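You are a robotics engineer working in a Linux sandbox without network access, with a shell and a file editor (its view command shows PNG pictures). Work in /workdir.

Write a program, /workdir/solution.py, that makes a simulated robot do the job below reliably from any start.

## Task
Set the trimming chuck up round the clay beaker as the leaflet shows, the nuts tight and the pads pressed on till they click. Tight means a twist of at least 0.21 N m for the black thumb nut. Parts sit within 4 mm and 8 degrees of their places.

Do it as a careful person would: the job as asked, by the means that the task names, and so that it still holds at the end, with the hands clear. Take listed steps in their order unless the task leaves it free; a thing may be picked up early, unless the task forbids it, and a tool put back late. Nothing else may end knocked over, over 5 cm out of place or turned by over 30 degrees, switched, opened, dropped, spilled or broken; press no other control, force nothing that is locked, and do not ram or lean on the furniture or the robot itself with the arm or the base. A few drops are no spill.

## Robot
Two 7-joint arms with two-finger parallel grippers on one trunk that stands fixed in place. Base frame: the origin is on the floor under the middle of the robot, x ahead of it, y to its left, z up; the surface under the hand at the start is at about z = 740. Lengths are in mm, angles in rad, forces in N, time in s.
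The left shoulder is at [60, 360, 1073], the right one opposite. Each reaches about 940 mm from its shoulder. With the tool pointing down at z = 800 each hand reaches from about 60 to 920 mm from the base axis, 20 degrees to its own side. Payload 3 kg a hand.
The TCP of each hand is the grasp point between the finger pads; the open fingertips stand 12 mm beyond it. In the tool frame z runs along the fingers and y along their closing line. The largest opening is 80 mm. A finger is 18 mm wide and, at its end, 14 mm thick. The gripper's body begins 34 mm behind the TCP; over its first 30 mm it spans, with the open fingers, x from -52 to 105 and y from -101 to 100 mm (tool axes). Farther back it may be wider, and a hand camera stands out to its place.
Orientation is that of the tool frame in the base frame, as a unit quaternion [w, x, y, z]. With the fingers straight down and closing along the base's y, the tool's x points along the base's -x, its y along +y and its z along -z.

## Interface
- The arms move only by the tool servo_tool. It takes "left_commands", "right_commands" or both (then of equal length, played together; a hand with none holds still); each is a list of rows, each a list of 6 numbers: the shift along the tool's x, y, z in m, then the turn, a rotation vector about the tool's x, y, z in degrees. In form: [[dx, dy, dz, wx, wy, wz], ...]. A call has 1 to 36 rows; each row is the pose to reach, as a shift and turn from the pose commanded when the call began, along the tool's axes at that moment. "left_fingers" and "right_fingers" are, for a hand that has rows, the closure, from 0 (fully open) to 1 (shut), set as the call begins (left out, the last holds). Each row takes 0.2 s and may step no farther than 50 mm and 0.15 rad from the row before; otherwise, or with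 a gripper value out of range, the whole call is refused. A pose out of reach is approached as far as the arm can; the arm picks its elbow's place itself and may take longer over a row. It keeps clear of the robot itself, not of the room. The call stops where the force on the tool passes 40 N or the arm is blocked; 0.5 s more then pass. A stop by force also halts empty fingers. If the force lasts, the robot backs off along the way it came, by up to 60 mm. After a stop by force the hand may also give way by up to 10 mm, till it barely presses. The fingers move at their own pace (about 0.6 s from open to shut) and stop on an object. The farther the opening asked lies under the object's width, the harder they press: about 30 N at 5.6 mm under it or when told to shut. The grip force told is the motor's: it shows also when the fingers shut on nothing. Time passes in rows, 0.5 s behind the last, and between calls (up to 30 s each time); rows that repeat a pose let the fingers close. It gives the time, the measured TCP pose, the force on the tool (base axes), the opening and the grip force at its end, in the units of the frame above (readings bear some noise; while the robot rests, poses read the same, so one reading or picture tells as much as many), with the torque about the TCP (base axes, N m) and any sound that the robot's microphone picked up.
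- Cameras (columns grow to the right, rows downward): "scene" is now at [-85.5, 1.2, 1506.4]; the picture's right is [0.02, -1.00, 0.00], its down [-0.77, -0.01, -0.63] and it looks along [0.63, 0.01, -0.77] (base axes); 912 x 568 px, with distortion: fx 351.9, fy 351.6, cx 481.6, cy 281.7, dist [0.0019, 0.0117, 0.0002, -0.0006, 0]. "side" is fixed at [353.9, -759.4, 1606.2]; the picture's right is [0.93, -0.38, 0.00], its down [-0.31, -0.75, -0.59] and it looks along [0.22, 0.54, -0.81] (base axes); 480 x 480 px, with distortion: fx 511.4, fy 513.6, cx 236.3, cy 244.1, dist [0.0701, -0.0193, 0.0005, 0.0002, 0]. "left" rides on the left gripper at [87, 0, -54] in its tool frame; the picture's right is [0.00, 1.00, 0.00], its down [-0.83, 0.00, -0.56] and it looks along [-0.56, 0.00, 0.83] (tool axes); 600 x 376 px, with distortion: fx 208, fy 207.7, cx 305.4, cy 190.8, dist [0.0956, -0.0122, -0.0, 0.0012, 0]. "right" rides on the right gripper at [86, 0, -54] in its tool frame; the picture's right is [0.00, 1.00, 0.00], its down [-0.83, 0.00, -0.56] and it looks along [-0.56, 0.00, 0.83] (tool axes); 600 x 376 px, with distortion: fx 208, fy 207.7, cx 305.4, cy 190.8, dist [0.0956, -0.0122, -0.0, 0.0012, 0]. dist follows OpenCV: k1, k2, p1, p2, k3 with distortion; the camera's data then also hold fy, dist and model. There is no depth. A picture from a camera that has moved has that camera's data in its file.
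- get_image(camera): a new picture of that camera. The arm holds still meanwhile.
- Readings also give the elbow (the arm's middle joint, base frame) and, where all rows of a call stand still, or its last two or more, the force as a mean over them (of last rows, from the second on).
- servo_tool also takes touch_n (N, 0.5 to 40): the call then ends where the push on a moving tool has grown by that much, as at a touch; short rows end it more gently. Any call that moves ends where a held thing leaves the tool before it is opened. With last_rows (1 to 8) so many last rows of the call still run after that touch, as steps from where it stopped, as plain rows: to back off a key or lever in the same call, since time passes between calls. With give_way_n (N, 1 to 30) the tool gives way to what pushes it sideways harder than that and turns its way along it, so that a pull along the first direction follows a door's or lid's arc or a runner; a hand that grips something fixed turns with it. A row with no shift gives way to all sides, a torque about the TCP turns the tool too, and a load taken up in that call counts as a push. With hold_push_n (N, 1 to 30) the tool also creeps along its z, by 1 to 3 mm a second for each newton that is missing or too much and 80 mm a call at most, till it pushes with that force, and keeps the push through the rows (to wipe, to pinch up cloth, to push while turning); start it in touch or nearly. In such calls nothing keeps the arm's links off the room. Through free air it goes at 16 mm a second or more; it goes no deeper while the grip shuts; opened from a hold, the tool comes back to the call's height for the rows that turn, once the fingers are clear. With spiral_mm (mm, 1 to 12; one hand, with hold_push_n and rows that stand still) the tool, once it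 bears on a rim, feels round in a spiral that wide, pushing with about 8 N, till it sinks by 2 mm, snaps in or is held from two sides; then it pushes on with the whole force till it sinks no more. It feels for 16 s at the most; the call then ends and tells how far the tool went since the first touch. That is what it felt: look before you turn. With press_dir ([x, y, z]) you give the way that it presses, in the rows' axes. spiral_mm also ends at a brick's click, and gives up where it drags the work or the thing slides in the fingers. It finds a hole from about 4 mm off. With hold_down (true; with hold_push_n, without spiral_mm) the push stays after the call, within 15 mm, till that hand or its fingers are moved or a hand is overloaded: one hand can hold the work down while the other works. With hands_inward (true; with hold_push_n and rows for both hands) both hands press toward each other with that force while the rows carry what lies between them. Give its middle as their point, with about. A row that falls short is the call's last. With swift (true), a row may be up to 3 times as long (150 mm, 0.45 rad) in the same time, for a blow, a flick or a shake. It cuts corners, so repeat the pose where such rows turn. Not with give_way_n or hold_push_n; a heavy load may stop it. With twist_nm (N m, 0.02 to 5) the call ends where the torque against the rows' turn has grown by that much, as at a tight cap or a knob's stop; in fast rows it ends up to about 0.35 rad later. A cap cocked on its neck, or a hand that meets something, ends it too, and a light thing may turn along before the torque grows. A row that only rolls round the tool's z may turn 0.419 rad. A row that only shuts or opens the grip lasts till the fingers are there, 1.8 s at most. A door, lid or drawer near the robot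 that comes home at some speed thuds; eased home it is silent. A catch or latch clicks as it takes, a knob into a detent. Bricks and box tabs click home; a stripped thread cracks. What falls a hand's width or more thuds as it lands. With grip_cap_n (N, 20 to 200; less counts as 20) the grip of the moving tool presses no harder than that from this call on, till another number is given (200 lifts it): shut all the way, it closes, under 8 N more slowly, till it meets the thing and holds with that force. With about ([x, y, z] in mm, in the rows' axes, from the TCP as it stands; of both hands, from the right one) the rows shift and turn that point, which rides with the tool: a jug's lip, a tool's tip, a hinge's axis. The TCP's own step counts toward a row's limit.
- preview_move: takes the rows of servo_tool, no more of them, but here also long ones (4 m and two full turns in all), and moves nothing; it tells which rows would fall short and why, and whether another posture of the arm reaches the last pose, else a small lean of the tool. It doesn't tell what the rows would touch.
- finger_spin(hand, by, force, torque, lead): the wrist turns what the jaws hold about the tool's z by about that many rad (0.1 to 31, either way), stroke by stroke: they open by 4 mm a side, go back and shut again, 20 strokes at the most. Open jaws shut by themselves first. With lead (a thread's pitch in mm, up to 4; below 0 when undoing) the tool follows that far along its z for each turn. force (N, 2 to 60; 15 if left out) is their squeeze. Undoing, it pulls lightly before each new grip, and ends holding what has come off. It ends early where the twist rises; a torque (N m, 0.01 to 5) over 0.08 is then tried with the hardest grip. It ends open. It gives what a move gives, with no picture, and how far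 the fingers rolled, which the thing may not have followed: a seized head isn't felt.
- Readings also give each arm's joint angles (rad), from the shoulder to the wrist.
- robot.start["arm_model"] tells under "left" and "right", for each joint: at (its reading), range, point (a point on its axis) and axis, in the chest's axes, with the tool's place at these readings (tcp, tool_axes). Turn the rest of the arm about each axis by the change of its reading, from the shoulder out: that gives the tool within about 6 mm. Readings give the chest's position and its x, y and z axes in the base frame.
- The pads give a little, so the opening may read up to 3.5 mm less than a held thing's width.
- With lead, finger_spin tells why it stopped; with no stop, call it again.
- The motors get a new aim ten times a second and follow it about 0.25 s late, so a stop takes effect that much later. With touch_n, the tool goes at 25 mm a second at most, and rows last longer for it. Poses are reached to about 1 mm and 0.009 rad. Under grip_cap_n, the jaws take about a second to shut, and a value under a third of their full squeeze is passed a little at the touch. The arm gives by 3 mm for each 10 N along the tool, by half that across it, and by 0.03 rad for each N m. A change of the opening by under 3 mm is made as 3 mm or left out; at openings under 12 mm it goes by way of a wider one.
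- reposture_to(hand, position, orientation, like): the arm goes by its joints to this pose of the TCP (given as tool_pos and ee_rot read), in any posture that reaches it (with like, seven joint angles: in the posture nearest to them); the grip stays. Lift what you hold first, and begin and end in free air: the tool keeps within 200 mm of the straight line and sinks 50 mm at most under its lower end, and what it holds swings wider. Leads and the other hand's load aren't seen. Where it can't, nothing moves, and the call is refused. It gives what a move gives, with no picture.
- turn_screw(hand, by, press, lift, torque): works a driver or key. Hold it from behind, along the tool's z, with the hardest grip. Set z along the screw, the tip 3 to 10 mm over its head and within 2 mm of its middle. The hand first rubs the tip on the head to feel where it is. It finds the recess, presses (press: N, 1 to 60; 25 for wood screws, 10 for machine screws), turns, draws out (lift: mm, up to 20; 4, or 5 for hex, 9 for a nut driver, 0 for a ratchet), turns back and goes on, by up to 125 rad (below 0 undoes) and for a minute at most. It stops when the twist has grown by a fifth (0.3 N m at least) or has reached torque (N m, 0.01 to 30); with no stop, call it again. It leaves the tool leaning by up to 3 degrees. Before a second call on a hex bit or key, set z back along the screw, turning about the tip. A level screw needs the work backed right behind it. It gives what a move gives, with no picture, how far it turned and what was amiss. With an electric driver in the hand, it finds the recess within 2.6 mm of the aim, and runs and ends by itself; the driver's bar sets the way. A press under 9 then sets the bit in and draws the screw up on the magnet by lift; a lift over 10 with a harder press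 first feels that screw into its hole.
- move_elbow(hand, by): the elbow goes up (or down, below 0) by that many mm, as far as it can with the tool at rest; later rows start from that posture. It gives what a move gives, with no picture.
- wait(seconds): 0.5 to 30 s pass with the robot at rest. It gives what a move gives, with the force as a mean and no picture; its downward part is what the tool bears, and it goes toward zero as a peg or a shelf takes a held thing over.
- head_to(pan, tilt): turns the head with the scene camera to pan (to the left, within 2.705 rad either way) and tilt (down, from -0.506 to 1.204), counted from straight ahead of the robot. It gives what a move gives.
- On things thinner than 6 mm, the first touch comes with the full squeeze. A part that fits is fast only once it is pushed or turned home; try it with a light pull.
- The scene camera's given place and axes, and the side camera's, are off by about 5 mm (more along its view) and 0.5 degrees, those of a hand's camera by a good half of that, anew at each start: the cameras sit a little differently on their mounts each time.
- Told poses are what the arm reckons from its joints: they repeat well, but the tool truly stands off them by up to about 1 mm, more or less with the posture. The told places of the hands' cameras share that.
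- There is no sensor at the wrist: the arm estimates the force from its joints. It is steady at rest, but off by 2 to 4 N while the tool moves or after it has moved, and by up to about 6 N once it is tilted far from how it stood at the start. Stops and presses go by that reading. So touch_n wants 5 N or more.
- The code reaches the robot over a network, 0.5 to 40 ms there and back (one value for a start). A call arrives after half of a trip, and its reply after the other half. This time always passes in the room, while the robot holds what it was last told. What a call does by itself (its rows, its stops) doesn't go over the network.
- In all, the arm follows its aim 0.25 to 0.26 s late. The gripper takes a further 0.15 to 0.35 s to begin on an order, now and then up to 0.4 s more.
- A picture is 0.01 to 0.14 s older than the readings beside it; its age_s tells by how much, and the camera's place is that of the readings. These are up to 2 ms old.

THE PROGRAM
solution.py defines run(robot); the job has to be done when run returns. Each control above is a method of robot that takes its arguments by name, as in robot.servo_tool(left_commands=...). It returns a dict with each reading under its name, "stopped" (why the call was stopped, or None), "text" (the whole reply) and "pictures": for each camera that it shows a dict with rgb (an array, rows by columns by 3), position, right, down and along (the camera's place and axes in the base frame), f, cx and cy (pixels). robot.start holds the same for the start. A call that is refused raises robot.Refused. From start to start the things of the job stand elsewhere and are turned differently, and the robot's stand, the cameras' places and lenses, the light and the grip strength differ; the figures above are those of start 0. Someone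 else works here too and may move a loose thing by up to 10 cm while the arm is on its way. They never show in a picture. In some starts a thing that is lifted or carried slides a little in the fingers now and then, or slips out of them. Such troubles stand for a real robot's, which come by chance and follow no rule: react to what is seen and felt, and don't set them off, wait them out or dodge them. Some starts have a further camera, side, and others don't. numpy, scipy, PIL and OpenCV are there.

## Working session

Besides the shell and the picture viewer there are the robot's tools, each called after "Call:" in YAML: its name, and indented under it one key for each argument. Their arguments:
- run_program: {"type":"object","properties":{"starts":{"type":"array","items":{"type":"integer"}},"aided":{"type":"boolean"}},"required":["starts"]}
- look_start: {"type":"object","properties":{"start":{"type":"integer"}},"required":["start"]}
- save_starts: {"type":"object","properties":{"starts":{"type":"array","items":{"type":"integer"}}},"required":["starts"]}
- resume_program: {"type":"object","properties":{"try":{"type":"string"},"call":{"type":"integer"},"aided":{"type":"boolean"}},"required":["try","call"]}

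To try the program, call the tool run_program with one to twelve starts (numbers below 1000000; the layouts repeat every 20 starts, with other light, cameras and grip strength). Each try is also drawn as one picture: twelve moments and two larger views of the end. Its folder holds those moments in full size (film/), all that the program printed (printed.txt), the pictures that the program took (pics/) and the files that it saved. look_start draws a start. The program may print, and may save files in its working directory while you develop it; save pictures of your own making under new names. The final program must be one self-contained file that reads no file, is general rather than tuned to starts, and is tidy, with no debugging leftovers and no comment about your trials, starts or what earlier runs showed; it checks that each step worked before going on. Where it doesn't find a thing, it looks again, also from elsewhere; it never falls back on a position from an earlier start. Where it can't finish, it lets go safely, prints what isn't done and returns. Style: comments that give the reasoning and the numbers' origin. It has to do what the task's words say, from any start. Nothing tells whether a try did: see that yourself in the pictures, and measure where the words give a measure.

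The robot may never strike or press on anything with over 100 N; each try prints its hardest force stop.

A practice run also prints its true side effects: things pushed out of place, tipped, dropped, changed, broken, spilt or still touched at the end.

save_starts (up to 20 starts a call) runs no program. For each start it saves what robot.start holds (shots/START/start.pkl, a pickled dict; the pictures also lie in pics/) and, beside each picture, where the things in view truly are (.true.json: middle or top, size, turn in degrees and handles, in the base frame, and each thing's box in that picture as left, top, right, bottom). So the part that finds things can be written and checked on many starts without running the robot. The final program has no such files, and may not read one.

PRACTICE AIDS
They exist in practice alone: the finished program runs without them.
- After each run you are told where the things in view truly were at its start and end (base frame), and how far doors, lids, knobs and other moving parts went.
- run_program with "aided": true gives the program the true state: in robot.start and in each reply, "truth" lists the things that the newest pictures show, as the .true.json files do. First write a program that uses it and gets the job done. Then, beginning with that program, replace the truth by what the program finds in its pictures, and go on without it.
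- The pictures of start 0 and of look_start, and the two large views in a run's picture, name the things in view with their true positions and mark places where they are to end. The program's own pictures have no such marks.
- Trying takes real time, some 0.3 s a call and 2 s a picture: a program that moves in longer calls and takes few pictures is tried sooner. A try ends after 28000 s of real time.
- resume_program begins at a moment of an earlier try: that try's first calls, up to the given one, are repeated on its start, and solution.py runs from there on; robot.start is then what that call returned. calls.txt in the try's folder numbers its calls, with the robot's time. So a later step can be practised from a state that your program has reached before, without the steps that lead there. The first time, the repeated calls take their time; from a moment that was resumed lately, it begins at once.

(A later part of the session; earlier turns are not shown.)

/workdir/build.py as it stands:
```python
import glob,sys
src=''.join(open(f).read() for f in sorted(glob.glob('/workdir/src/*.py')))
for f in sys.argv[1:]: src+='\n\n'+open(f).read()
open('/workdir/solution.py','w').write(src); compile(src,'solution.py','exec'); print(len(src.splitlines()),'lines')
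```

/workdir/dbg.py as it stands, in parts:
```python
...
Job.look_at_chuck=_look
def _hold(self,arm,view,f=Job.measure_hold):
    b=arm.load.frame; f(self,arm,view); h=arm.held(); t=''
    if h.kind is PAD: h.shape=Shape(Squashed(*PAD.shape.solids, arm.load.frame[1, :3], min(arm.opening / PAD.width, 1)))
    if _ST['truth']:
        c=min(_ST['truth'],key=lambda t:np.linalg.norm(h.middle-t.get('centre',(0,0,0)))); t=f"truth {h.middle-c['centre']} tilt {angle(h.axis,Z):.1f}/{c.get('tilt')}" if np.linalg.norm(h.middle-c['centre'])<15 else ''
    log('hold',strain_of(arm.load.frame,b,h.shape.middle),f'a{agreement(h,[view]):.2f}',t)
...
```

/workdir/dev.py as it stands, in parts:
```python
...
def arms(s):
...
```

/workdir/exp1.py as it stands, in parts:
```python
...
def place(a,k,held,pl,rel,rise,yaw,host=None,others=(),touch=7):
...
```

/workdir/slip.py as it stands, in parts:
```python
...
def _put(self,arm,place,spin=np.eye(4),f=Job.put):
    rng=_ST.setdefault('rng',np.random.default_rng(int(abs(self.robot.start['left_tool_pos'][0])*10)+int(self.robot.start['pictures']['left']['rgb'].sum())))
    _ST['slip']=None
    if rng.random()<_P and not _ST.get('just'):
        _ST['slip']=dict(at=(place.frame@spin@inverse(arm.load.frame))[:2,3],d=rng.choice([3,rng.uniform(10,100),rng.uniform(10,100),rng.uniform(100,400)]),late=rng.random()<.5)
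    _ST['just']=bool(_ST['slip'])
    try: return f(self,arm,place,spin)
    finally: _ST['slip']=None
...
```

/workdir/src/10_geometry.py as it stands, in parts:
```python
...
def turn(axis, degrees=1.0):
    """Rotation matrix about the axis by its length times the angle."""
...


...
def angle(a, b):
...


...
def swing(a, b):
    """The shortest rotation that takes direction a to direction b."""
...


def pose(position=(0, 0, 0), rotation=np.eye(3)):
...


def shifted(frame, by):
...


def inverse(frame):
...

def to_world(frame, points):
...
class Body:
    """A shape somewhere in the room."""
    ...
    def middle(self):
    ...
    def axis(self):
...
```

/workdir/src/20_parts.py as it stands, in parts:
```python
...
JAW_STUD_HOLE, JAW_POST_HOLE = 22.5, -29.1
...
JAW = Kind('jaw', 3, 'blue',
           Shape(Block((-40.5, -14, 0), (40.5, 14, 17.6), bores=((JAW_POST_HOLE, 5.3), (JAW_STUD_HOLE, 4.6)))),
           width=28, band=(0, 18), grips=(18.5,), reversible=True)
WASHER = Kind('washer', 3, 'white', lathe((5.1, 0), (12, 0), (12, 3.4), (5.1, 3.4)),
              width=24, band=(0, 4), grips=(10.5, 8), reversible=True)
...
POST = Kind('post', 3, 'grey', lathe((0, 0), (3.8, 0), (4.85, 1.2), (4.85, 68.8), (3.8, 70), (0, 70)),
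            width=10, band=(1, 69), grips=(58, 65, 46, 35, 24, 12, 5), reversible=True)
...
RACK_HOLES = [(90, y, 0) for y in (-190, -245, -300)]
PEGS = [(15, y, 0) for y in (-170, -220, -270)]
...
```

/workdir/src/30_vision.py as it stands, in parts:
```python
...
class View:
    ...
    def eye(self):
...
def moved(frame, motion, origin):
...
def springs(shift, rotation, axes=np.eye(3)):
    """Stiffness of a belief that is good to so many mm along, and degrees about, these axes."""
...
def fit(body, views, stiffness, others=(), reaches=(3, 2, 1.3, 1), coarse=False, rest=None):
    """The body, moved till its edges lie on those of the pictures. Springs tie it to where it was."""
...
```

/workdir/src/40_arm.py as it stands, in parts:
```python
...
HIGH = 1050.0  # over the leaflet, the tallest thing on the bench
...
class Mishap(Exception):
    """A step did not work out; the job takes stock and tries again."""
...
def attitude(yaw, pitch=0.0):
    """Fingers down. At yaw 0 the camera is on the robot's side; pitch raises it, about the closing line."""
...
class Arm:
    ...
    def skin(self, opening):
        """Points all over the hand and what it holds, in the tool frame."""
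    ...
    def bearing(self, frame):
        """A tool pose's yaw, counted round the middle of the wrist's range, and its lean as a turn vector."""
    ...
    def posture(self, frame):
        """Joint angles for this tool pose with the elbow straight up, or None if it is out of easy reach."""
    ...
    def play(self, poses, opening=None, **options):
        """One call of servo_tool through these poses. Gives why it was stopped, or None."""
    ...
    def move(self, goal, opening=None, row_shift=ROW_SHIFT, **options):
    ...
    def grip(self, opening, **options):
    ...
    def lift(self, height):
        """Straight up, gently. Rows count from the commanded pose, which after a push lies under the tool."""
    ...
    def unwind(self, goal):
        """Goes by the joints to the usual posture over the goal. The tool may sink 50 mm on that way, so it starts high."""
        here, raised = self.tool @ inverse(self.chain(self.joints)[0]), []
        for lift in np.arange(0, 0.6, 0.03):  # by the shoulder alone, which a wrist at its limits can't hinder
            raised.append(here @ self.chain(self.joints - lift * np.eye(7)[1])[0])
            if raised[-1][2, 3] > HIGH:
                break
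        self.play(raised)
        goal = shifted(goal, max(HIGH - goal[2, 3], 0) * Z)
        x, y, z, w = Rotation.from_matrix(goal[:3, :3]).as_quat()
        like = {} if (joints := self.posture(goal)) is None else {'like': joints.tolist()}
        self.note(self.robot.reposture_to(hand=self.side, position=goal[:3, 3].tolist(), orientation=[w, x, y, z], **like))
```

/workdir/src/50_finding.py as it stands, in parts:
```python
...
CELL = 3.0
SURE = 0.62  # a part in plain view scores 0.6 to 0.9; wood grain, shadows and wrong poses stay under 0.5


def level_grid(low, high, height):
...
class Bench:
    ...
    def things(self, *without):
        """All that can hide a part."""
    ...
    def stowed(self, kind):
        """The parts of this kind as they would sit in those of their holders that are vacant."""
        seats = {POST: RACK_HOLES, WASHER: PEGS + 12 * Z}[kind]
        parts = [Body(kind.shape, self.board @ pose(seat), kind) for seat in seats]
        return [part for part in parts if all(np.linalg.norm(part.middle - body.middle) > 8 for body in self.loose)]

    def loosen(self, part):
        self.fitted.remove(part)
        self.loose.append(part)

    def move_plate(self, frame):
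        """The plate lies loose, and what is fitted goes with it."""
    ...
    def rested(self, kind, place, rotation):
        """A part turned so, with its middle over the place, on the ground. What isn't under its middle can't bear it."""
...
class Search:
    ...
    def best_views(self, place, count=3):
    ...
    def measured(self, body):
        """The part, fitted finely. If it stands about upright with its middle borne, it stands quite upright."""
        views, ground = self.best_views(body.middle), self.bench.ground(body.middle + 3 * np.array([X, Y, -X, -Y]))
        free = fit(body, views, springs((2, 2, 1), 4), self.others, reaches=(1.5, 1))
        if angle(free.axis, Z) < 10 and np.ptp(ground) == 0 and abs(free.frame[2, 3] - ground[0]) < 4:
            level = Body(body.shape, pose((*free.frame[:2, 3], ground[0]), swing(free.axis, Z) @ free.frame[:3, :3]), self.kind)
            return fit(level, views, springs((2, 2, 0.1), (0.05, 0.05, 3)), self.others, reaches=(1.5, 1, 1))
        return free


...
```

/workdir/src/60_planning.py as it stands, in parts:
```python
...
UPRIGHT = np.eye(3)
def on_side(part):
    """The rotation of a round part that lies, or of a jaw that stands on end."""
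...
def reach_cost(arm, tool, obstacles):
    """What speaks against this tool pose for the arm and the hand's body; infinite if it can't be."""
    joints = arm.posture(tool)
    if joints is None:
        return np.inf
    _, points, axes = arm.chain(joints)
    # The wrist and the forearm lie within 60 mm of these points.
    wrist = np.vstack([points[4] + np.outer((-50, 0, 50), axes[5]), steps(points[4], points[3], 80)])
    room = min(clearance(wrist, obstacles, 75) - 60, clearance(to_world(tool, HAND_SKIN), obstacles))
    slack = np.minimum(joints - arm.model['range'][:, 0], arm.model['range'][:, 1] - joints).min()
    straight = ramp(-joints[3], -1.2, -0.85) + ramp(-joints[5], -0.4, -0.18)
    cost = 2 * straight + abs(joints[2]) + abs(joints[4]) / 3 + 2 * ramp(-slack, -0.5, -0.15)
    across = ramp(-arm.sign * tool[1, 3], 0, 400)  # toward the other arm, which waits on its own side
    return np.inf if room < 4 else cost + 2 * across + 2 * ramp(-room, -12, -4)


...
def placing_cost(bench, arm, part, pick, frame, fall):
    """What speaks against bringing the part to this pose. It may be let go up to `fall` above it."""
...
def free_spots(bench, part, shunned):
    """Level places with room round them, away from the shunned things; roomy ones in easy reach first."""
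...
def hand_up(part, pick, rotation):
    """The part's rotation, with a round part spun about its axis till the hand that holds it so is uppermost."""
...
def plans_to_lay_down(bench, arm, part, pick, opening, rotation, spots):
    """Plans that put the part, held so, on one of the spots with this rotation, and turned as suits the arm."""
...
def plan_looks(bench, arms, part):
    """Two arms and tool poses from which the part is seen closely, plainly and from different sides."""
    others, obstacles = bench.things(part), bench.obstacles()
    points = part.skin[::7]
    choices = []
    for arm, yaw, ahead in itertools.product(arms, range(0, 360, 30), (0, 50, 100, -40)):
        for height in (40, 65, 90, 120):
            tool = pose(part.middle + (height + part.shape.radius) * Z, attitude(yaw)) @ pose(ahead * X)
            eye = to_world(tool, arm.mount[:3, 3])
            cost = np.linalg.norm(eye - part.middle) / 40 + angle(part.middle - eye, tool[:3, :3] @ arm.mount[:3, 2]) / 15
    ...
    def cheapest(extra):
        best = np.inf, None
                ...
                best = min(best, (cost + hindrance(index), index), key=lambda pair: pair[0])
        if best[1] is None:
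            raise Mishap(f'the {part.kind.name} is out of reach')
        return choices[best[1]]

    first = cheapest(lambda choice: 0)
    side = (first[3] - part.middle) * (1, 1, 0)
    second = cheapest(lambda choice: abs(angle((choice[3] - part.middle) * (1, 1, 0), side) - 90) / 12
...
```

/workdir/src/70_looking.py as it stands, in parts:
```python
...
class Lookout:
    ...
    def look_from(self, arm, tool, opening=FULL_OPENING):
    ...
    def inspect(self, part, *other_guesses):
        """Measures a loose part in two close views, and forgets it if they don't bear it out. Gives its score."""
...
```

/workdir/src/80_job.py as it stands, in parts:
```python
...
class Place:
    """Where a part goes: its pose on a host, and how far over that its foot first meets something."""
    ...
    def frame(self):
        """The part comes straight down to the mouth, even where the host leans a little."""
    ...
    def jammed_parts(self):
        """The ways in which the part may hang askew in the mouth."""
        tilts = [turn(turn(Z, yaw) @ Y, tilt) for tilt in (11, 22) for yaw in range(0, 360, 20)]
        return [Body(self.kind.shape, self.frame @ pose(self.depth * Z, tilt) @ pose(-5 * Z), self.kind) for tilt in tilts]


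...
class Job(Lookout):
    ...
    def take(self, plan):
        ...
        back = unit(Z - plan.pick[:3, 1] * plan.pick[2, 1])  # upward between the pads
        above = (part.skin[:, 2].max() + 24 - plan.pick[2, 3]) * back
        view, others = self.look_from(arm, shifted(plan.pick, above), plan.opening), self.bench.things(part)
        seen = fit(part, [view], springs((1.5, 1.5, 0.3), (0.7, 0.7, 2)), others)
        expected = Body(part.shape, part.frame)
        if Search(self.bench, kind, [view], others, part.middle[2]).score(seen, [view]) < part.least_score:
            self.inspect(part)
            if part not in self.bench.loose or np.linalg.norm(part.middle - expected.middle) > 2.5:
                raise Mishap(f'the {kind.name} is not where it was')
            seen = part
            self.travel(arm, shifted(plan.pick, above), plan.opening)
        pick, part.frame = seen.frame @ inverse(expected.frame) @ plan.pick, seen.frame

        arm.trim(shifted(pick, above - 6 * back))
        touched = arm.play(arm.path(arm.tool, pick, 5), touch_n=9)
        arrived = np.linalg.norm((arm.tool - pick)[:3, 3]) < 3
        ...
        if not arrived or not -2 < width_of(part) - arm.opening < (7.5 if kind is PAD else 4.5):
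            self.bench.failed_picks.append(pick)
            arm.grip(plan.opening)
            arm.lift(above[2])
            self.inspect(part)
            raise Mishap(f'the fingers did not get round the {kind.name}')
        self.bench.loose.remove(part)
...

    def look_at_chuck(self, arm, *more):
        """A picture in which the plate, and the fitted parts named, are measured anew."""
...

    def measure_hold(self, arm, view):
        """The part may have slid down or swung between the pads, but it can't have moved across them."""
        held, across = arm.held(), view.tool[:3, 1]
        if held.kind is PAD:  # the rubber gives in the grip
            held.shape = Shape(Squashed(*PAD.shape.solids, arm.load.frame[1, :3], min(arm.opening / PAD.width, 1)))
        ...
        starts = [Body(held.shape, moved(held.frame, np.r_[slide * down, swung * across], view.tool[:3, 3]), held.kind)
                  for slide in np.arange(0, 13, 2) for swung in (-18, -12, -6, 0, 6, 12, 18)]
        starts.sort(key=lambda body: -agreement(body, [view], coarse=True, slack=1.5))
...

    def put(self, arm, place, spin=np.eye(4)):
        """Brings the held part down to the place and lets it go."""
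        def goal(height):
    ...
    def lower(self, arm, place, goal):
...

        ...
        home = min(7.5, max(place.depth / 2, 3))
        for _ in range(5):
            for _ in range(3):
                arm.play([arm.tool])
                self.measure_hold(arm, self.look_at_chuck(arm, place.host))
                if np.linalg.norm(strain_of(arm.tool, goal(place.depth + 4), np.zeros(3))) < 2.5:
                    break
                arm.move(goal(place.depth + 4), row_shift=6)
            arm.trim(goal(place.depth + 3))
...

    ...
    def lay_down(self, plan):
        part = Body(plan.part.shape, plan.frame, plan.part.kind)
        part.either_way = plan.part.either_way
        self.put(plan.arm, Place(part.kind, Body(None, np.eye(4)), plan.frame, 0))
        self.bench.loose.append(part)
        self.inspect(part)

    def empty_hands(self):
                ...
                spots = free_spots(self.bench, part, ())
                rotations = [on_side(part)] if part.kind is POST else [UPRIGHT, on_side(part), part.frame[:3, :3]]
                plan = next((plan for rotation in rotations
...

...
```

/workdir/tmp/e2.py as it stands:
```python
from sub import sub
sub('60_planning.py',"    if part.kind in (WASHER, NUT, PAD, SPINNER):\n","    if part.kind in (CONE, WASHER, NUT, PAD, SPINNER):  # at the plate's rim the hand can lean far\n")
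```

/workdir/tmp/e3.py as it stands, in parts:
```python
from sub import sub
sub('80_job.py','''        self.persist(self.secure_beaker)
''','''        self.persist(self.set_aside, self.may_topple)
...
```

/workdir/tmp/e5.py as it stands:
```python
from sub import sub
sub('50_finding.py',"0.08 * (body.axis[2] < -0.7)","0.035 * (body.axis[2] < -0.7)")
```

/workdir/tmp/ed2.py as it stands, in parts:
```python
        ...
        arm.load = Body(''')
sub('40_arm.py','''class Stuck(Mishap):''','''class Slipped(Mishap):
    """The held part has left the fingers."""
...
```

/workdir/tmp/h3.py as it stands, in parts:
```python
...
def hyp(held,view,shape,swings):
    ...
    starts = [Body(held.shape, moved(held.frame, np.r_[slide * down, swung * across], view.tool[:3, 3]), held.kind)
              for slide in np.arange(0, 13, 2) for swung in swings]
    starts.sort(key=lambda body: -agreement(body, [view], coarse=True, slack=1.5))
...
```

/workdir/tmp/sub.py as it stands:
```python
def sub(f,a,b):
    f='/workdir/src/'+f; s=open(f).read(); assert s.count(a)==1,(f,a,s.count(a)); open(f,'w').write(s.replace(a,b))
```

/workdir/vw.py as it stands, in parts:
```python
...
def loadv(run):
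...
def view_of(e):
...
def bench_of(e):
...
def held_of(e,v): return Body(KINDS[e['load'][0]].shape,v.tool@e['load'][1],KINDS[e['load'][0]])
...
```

View /workdir/tmp/h1.png

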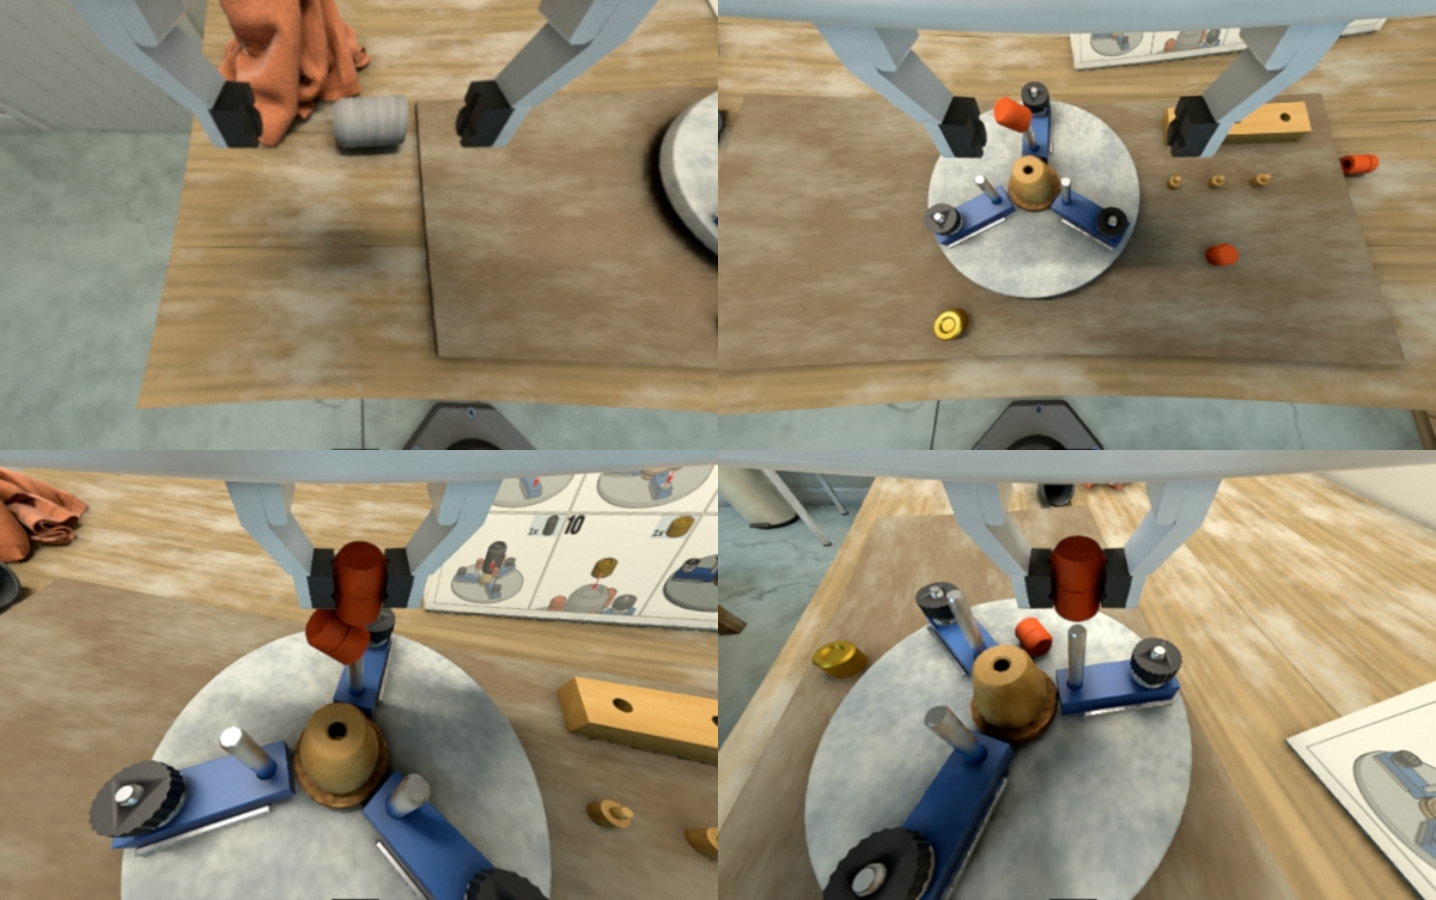

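```bash
cd /workdir && cp -r src keep/src9 && cat > tmp/e1.py <<'E'
from sub import sub
# posts: no swing before a miss
sub('80_job.py','''    def measure_hold(self, arm, view):
        """The part may have slid down or swung between the pads, but it can't have moved across them."""
        held, across = arm.held(), view.tool[:3, 1]
''','''    def measure_hold(self, arm, view, missed):
        """The part may have slid down or swung between the pads, but it can't have moved across them."""
        held, across = arm.held(), view.tool[:3, 1]
        # A post's polished tip hardly shows, so a swing is believed only once it has missed its hole.
        swings = range(-18, 19, 6) if missed or held.kind is not POST else (0,)
''')
sub('80_job.py',"for swung in (-18, -12, -6, 0, 6, 12, 18)]","for swung in swings]")
sub('80_job.py','''        for _ in range(5):
            for _ in range(3):
                arm.play([arm.tool])
                self.measure_hold(arm, self.look_at_chuck(arm, place.host))''','''        for missed in range(5):
            for _ in range(3):
                arm.play([arm.tool])
                self.measure_hold(arm, self.look_at_chuck(arm, place.host), missed)''')
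sub('80_job.py',"arm.move(goal(place.depth + 4), row_shift=6)","arm.move(goal(place.depth + 4), row_shift=6, touch_n=12)")
sub('80_job.py',"for tilt in (11, 22) for","for tilt in (11, 22, 38, 55) for")
# take
sub('80_job.py','''        above = (part.skin[:, 2].max() + 24 - plan.pick[2, 3]) * back
        view, others = self.look_from(arm, shifted(plan.pick, above), plan.opening), self.bench.things(part)
''','''        above = (part.skin[:, 2].max() + 24 - plan.pick[2, 3]) * back

        def back_off():
            self.bench.failed_picks.append(plan.pick)
            arm.grip(plan.opening)
            arm.lift(above[2])
            self.inspect(part)

        try:
            view, others = self.look_from(arm, shifted(plan.pick, above), plan.opening), self.bench.things(part)
        except Mishap:
            back_off()
            raise
''')
sub('80_job.py','''            self.bench.failed_picks.append(pick)
            arm.grip(plan.opening)
            arm.lift(above[2])
            self.inspect(part)
            raise Mishap(f'the fingers did''','''            back_off()
            raise Mishap(f'the fingers did''')
sub('80_job.py','''        pick, part.frame = seen.frame @ inverse(expected.frame) @ plan.pick, seen.frame
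''','''        pick, part.frame = seen.frame @ inverse(expected.frame) @ plan.pick, seen.frame
        if kind is POST:
            pick = shifted(pick, -1.5 * Z)  # one that lies is so low that the fingertips had better graze the ground
''')
sub('80_job.py','''        part = Body(plan.part.shape, plan.frame, plan.part.kind)
        part.either_way = plan.part.either_way
        self.put(plan.arm, Place(part.kind, Body(None, np.eye(4)), plan.frame, 0))
''','''        kind = plan.part.kind
        self.put(plan.arm, Place(kind, Body(None, np.eye(4)), plan.frame, 0))
        part = self.bench.rested(kind, to_world(plan.frame, kind.shape.middle), plan.frame[:3, :3])
        part.either_way, part.least_score = plan.part.either_way, JUST_LEFT
''')
sub('50_finding.py','''wood grain, shadows and wrong poses stay under 0.5
''','''wood grain, shadows and wrong poses stay under 0.5
JUST_LEFT = 0.28  # this is enough for a part that the hand itself has left there
''')
sub('50_finding.py','''        self.fitted.remove(part)
        self.loose.append(part)
''','''        self.fitted.remove(part)
        self.loose.append(part)
        part.least_score = JUST_LEFT
''')
sub('50_finding.py','''        seats = {POST: RACK_HOLES, WASHER: PEGS + 12 * Z}[kind]
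        parts = [Body(kind.shape, self.board @ pose(seat), kind) for seat in seats]
        return [part for part in parts if all(np.linalg.norm(part.middle - body.middle) > 8 for body in self.loose)]
''','''        seats = [self.board @ pose(seat) for seat in {POST: RACK_HOLES, WASHER: PEGS + 12 * Z}[kind]]
        seats += [jaw.frame @ pose(JAW_POST_HOLE * X) for jaw in self.fitted if jaw.kind is JAW and kind is POST]
        return [part for part in (Body(kind.shape, seat, kind) for seat in seats)
                if all(np.linalg.norm(part.middle - body.middle) > 8 for body in self.loose + self.fitted)]
''')
sub('50_finding.py','''        """The part, fitted finely. If it stands about upright with its middle borne, it stands quite upright."""
        views, ground = self.best_views(body.middle), self.bench.ground(body.middle + 3 * np.array([X, Y, -X, -Y]))
        free = fit(body, views, springs((2, 2, 1), 4), self.others, reaches=(1.5, 1))
        if angle(free.axis, Z) < 10 and np.ptp(ground) == 0 and abs(free.frame[2, 3] - ground[0]) < 4:
            level = Body(body.shape, pose((*free.frame[:2, 3], ground[0]), swing(free.axis, Z) @ free.frame[:3, :3]), self.kind)
            return fit(level, views, springs((2, 2, 0.1), (0.05, 0.05, 3)), self.others, reaches=(1.5, 1, 1))
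        return free
''','''        """The part, fitted finely. If it about stands upright, or as a post about lies flat, it does so exactly."""
        views, ground = self.best_views(body.middle), self.bench.ground(body.middle + 3 * np.array([X, Y, -X, -Y]))
        free = fit(body, views, springs((2, 2, 1), 4), self.others, reaches=(1.5, 1))
        if angle(free.axis, Z) < 10 and np.ptp(ground) == 0 and abs(free.frame[2, 3] - ground[0]) < 4:
            level = Body(body.shape, pose((*free.frame[:2, 3], ground[0]), swing(free.axis, Z) @ free.frame[:3, :3]), self.kind)
        elif self.kind is POST and abs(free.axis[2]) < 0.07 and abs(free.middle[2] - ground[0] - 4) < 2.5:
            level = self.bench.rested(POST, free.middle, swing(free.axis, free.axis * (1, 1, 0)) @ free.frame[:3, :3])
        else:
            return free
        return fit(level, views, springs((2, 2, 0.1), (0.05, 0.05, 3)), self.others, reaches=(1.5, 1, 1))
''')
# out of reach
sub('60_planning.py','''        if best[1] is None:
            raise Mishap(f'the {part.kind.name} is out of reach')
        return choices[best[1]]

    first = cheapest(lambda choice: 0)
''','''        return None if best[1] is None else choices[best[1]]

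    if not (first := cheapest(lambda choice: 0)):
        return ()
''')
sub('60_planning.py',"plainly and from different sides.\"\"\"","plainly and from different sides, if in reach.\"\"\"")
# leans
sub('60_planning.py','''    joints = arm.posture(tool)
    if joints is None:
        return np.inf
''','''    joints = arm.posture(tool)
    # A hand that leans far may reach a pose, and yet not the one over it from which it has to come.
    if joints is None or angle(tool[:3, 2], -Z) > 35 and arm.posture(shifted(tool, 90 * Z)) is None:
        return np.inf
''')
sub('40_arm.py','''        goal = shifted(goal, max(HIGH - goal[2, 3], 0) * Z)
        x, y, z, w''','''        goal = pose((*goal[:2, 3], max(goal[2, 3], HIGH)), attitude(self.bearing(goal)[0]))
        x, y, z, w''')
E
./py tmp/e1.py && sed -i 's/def _hold(self,arm,view,f=Job.measure_hold):/def _hold(self,arm,view,missed,f=Job.measure_hold):/; s/f(self,arm,view); h=arm.held()/f(self,arm,view,missed); h=arm.held()/' dbg.py && sed -n '/^ 1[0-9][0-9] FLIP/,$p' runs/027_start118/log.txt | cut -c1-200 | head -60; cat dev.py | head -40
```

```text
import glob,pickle,sys,time
import numpy as np
np.set_printoptions(precision=2,suppress=True,linewidth=160)
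import os
_here=os.path.dirname(os.path.abspath(__file__))
for _f in sorted(glob.glob(_here+'/'+os.environ.get('SRC','src')+'/*.py')): exec(compile(open(_f).read(),_f,'exec'))
from mont import mont
def load(s): return pickle.load(open(f'{_here}/data/{s}.pkl','rb'))
def qpose(p,q): return pose(p,Rotation.from_quat([q[1],q[2],q[3],q[0]]).as_matrix())
def draw(view,bodies,others=(),sc=4,pad=12,gamma=0.8,box=None):
    uvs=[view.project(to_world(b.frame,b.shape.edges()[view.visible_edges(b,others),:3])) for b in bodies]
    a=np.vstack(uvs)
    if len(a)==0: a=view.centre[None]
    lo=np.maximum(a.min(0)-pad,0).astype(int); hi=np.minimum(a.max(0)+pad,view.size).astype(int)
    if box is not None: lo,hi=np.array(box[:2]),np.array(box[2:])
    im=(255*(view.rgb[lo[1]:hi[1],lo[0]:hi[0],::-1]/255)**gamma).astype(np.uint8)
    if sc<0: sc=-sc/max(hi-lo)
    im=cv2.resize(im,None,fx=sc,fy=sc,interpolation=cv2.INTER_CUBIC)
    for uv in uvs:
        for p in (uv-lo+0.5)*sc-0.5: cv2.circle(im,tuple(np.round(p*8).astype(int)),5,(0,255,0),-1,cv2.LINE_AA,3)
    return im[::-1,::-1].copy()
class FakeRobot:
    def __init__(s,d): s.start=dict(d['start']); s.start['pictures']={}
def setup(s,h):
    d=load(s); L=[e for e in d['log'] if e['cam']==h]
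    ms=[inverse(qpose(e['pos'],e['rot']))@told_camera(e['pic']) for e in L]
    M=pose(np.mean([m[:3,3] for m in ms],0),Rotation.from_matrix([m[:3,:3] for m in ms]).mean().as_matrix())
    V=[]
    for e in L:
        v=View(e['pic'],told_camera(e['pic'])@inverse(M),M,e['opening']); v.tag=e['tag']; v.extra=e['extra']; V.append(v)
    return d,V,M
MO=pickle.load(open(_here+'/data/mounts.pkl','rb'))
def views(s,h):
    d,V,M=setup(s,h)
    for v in V: v.frame=v.tool@MO[s,h][0]
    return d,V
def arms(s):
    st=pickle.load(open(f'{_here}/shots/{s}/start.pkl','rb')); r=type('R',(),dict(start=st))
    return [Arm(r,h) for h in('left','right')]
```

```bash
cd /workdir && cat > tmp/e2.py <<'E'
from sub import sub
sub('80_job.py',"rotations = [on_side(part)] if part.kind is POST else [UPRIGHT, on_side(part), part.frame[:3, :3]]",
"rotations = [UPRIGHT] * (part.kind is not POST) + [on_side(part), part.frame[:3, :3]]")
E
./py tmp/e2.py; cat > tmp/h5.py <<'E'
from vw import *
E=loadv('027_start113'); e=E[1121]; V=view_of(e); B=bench_of(e); A=arms(13)[0]
h=held_of(e,V); across=V.tool[:3,1]
for sw,sl in((0,0),(11,6),(-11,6)):
    p=Body(h.shape,moved(h.frame,np.r_[-sl*Z,sw*across],V.tool[:3,3]),h.kind)
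    spots=free_spots(B,p,())
    rot=hand_up(p,V.tool,on_side(p))
    fr=[B.rested(POST,spots[0],turn(Z,y)@rot).frame for y in range(0,360,30)]
    print(sw,len(spots),angle(p.axis,Z),[round(placing_cost(B,A,p,V.tool,f,0),1) for f in fr], [round(x.cost,1) for x in itertools.islice(plans_to_lay_down(B,A,p,V.tool,9,on_side(p),spots),3)])
E
./py tmp/h5.py; grep -v "^ *[0-9]* *\. p" runs/027_start118/log.txt | tail -30 | cut -c1-200
```

```text
0 42 90.04102190791367 [np.float64(2.9), np.float64(1.8), np.float64(2.1), np.float64(2.4), np.float64(inf), np.float64(inf), np.float64(inf), np.float64(inf), np.float64(inf), np.float64(inf), np.float64(inf), np.float64(inf)] [np.float64(1.8), np.float64(2.1), np.float64(2.4)]
11 42 79.04122391002915 [np.float64(inf), np.float64(inf), np.float64(inf), np.float64(inf), np.float64(inf), np.float64(inf), np.float64(inf), np.float64(inf), np.float64(inf), np.float64(inf), np.float64(inf), np.float64(inf)] [np.float64(2.6), np.float64(2.8), np.float64(2.7)]
-11 42 101.04081984956565 [np.float64(2.4), np.float64(0.5), np.float64(0.7), np.float64(1.3), np.float64(inf), np.float64(inf), np.float64(inf), np.float64(inf), np.float64(inf), np.float64(inf), np.float64(inf), np.float64(inf)] [np.float64(0.5), np.float64(0.7), np.float64(1.3)]
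 219   . servo r 2 t346 [ 409.6 -125.7 1042.5] F [0.4 2.  1.3] Tz-0.10 w28.1 y-179.83  
 220   . move_ r 0 t347 [ 409.5 -125.4 1042.6] F [0.  2.1 1.3] Tz-0.13 w28.1 y-179.67 {'hand': 'right', 'by': 200} 
 221   . servo r 2 t348 [ 409.9 -125.4 1051.5] F [ 0.5  2.4 -0.2] Tz-0.16 w28.1 y-179.63  
 222   !! Refused('it found no way there; nothing moved')
 222  !! Refused('it found no way there; nothing moved')
 222 > lay_down right thumb nut at [ 419.5 -125.3 1051.7] cost 2.2 lean 62 b 30 open 28.1 to [459.7 -85.4 752. ]
 222  > put right thumb nut@[459.7 -85.4 752. ] 
 223   . servo r 18 t353 [ 455.8  -89.8 1046.5] F [0.1 1.3 1.1] Tz-0.10 w28.1 y-263.62  
 224   . servo r 2 t354 [ 459.2  -85.6 1046.3] F [0.3 1.3 1.8] Tz-0.02 w28.1 y-269.89  
 225   . servo r 22 t359 [459.4 -85.7 785.5] F [0.4 1.9 1.6] Tz-0.05 w28.1 y-269.89  
 226   . servo r 1 t360 [459.5 -85.8 785.4] F [0.4 1.4 1.6] Tz-0.06 w28.1 y-269.89  
 227   chuck plate [-0.4  0.   0.7 -0.   0.  -0.5] a0.67
 227   hold [ 0.3  0.  -0.1  0.   0.3 -0. ] a0.70 truth [ 0.3  0.2 -0. ] tilt 0.3/0
 228   . servo r 2 t361 [459.5 -84.6 773.9] F [ 0.  -0.6  0.9] Tz0.03 w28.1 y-269.96  
 229   . servo r 1 t362 [459.4 -84.6 774.1] F [-0.2 -0.5  0.8] Tz0.03 w28.1 y-269.89  
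 230   chuck plate [ 0.9  0.7 -0.2  0.   0.   0.5] a0.73
 230   hold [ 0.1  0.1 -0.2  0.  -0.2 -0. ] a0.72 truth [0.3 0.1 0.6] tilt 0.1/0
 231   . servo r 2 t363 [460.5 -85.4 772.9] F [0.7 1.1 1.1] Tz0.04 w28.1 y89.60  
 232   . servo r 8 t365 [459.4 -85.2 770. ] F [0.1 1.5 6.5] Tz0.03 w28.1 y-269.84 {'hold_push_n': 7} 
 233   . servo r 1 t366 [459.3 -85.3 770. ] F [0.9 0.9 0.5] Tz0.03 w36.7 y-269.84 {'right_fingers': 0.54} 
 234   . servo r 6 t368 [459.2 -84.8 797.6] F [ 1.3  2.  -0.2] Tz-0.05 w36.7 y-269.84  
 234  > inspect thumb nut[459.7 -85.4 760.4] t0
 235   . servo r 4 t370 [459.8 -85.9 823.3] F [-0.6  0.8 -0.9] Tz0.07 w79.6 y90.00 {'right_fingers': 0.0} 
 236   . servo r 2 t371 [459.8 -85.8 823.2] F [-0.5  0.9 -0.6] Tz0.07 w79.6 y90.00  
 238   . servo r 12 t374 [459.5 -85.2 821.9] F [-0.1 -0.7  1.2] Tz0.12 w79.6 y-0.23 {'right_fingers': 0.0} 
 239   . servo r 2 t375 [459.6 -85.4 822. ] F [-0.4 -0.6  1.1] Tz0.11 w79.6 y0.00  
 240   = 0.80 thumb nut[459.1 -86.1 760.3] t0
 241 . servo r 3 t376 [459.9 -85.6 872.3] F [-0.4 -0.2  0.7] Tz0.02 w79.6 y0.00  
 242 . servo r 14 t381 [ 379.7 -578.8 1050.5] F [-2.   0.6  0.9] Tz0.03 w79.6 y-0.00  
 243 . move_ r 0 t382 [ 380.2 -578.7 1050.3] F [0.8 0.3 0.2] Tz-0.07 w79.6 y-0.00 {'hand': 'right', 'by': 200} 
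```

```bash
cd /workdir && cat t_plan.py | head -50; time ./py t_plan.py 0 7 8 2>&1 | cut -c1-250 | tail -30
```

```text
from t_find import *
KW={w:k for k,w in WORD.items()}
def cached(s):
    c=pickle.load(open(f'data/bench{s}.pkl','rb')); B=Bench(Body(PLATE,c['plate']))
    for n,x in c['by']:
        if n=='leaflet': B.bystanders.append(Body(LEAFLET,x))
        else: h=Heap.__new__(Heap); h.__dict__=x; B.bystanders.append(Body(Shape(h),np.eye(4)))
    B.loose=[Body(KW[w].shape,f,KW[w]) for w,f in c['loose']]
    return B
def desc(p): return f'{p.arm.side[0]}{p.cost:.0f}' + (f'(b{angle((inverse(p.part.frame)@p.pick)[:3,2],-Z):.0f},l{angle(p.pick[:3,2],-Z):.0f})' if angle(p.pick[:3,2],-Z)>4 or angle((inverse(p.part.frame)@p.pick)[:3,2],-Z)>4 else '')
if __name__=='__main__':
  for s in map(int,sys.argv[1:]):
    B=cached(s); A=arms(s); out=''
    P=B.plate.frame; t0=time.time()
    st=lambda r,z:[P@S@pose((r,0,SEAT+z)) for S in STATIONS]
    for k,fs in((MAT,st(0,0)[:1]),(CONE,st(0,12)[:1]),(JAW,st(71.8,0)),(WASHER,st(94.3,18)),(NUT,st(94.3,29)),(POST,st(42.7,0)),(PAD,st(42.7,54)),(BEAKER,st(0,12)[:1]),(SPINNER,st(0,94)[:1])):
        out+=' '+WORD[k][:3]+':'
        for f in fs:
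            for tries in range(4):
                parts=[b for b in B.loose if b.kind is k]
                ps=[p for b in parts if (p:=plan_fitting(B,A,b,f))]
                if ps: break
                p=next(plans_to_prepare(B,A,parts,f),None)
                if not p: break
                out+='['+WORD[p.part.kind]+' '+desc(p)+f' to {(p.frame[:3,3]-P[:3,3]).round()} t{angle(p.frame[:3,2],Z):.0f}]'; p.part.frame=p.frame
            if not ps: out+='FAIL,'; b=parts[0]; print(s,WORD[k],b.middle-P[:3,3],b.axis)
            else: p=min(ps,key=lambda p:p.cost); out+=desc(p)+','; b=p.part
            B.loose.remove(b); b.frame=f; B.fitted.append(b)
            if k is NUT:
                b.frame=shifted(f,-7*Z); r=plan_strokes(B,A,b,b.frame[:3,3]); out+=f'<{r[0].side[0]}{r[1]},{r[2]-r[3]:.0f}>' if r else '<NONE>'
    print(s,f'{time.time()-t0:.0f}s',out,flush=True)
0 43s  mat:r3, con:r2, jaw:r2(b5,l5),l1(b5,l5),l1(b5,l5), was:r1,r2(b5,l5),r2, nut:r2(b5,l5),<r0,160>r2(b5,l5),<l0,160>r3(b15,l15),<r0,160> pos:r0,r0,r0, pad:r1,l2,r10(b45,l45), bea:l8(b30,l59), spi:r2(b5,l5),
7 70s  mat:r3, con:l3(b5,l5), jaw:r5(b15,l15),l1,[jaw l1(b10,l10) to [-145.  200.  -29.] t0]r4(b5,l5), was:r2(b10,l10),r1,r1, nut:r2(b10,l10),<r-15,150>r1,<l0,160>r2(b5,l5),<r0,160> pos:r0,r0,r1, pad:r1,r1,r10(b45,l44), bea:l12(b30,l59), spi:r1,
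8 53s  mat:l3(b5,l5), con:l2(b5,l5), jaw:l1,l1,l3(b10,l10), was:l1,r2,r1, nut:l2,<l0,160>r2(b10,l10),<l0,160>r2(b5,l5),<r0,160> pos:r1,r1,r1, pad:r1,l1,r10(b45,l45), bea:l8(b30,l59), spi:l2(b5,l5),
real	2m47.047s
user	2m46.581s
sys	0m0.071s
```

```bash
cd /workdir && sed -i 's/if rng.random()<_P and not/if rng.random()<{POST:1.5,PAD:0.8}.get(arm.load.kind,0.3)*_P and not/' slip.py && ./py build.py dbg.py slip.py && ./py -c "import solution"
```

```text
2140 lines
```

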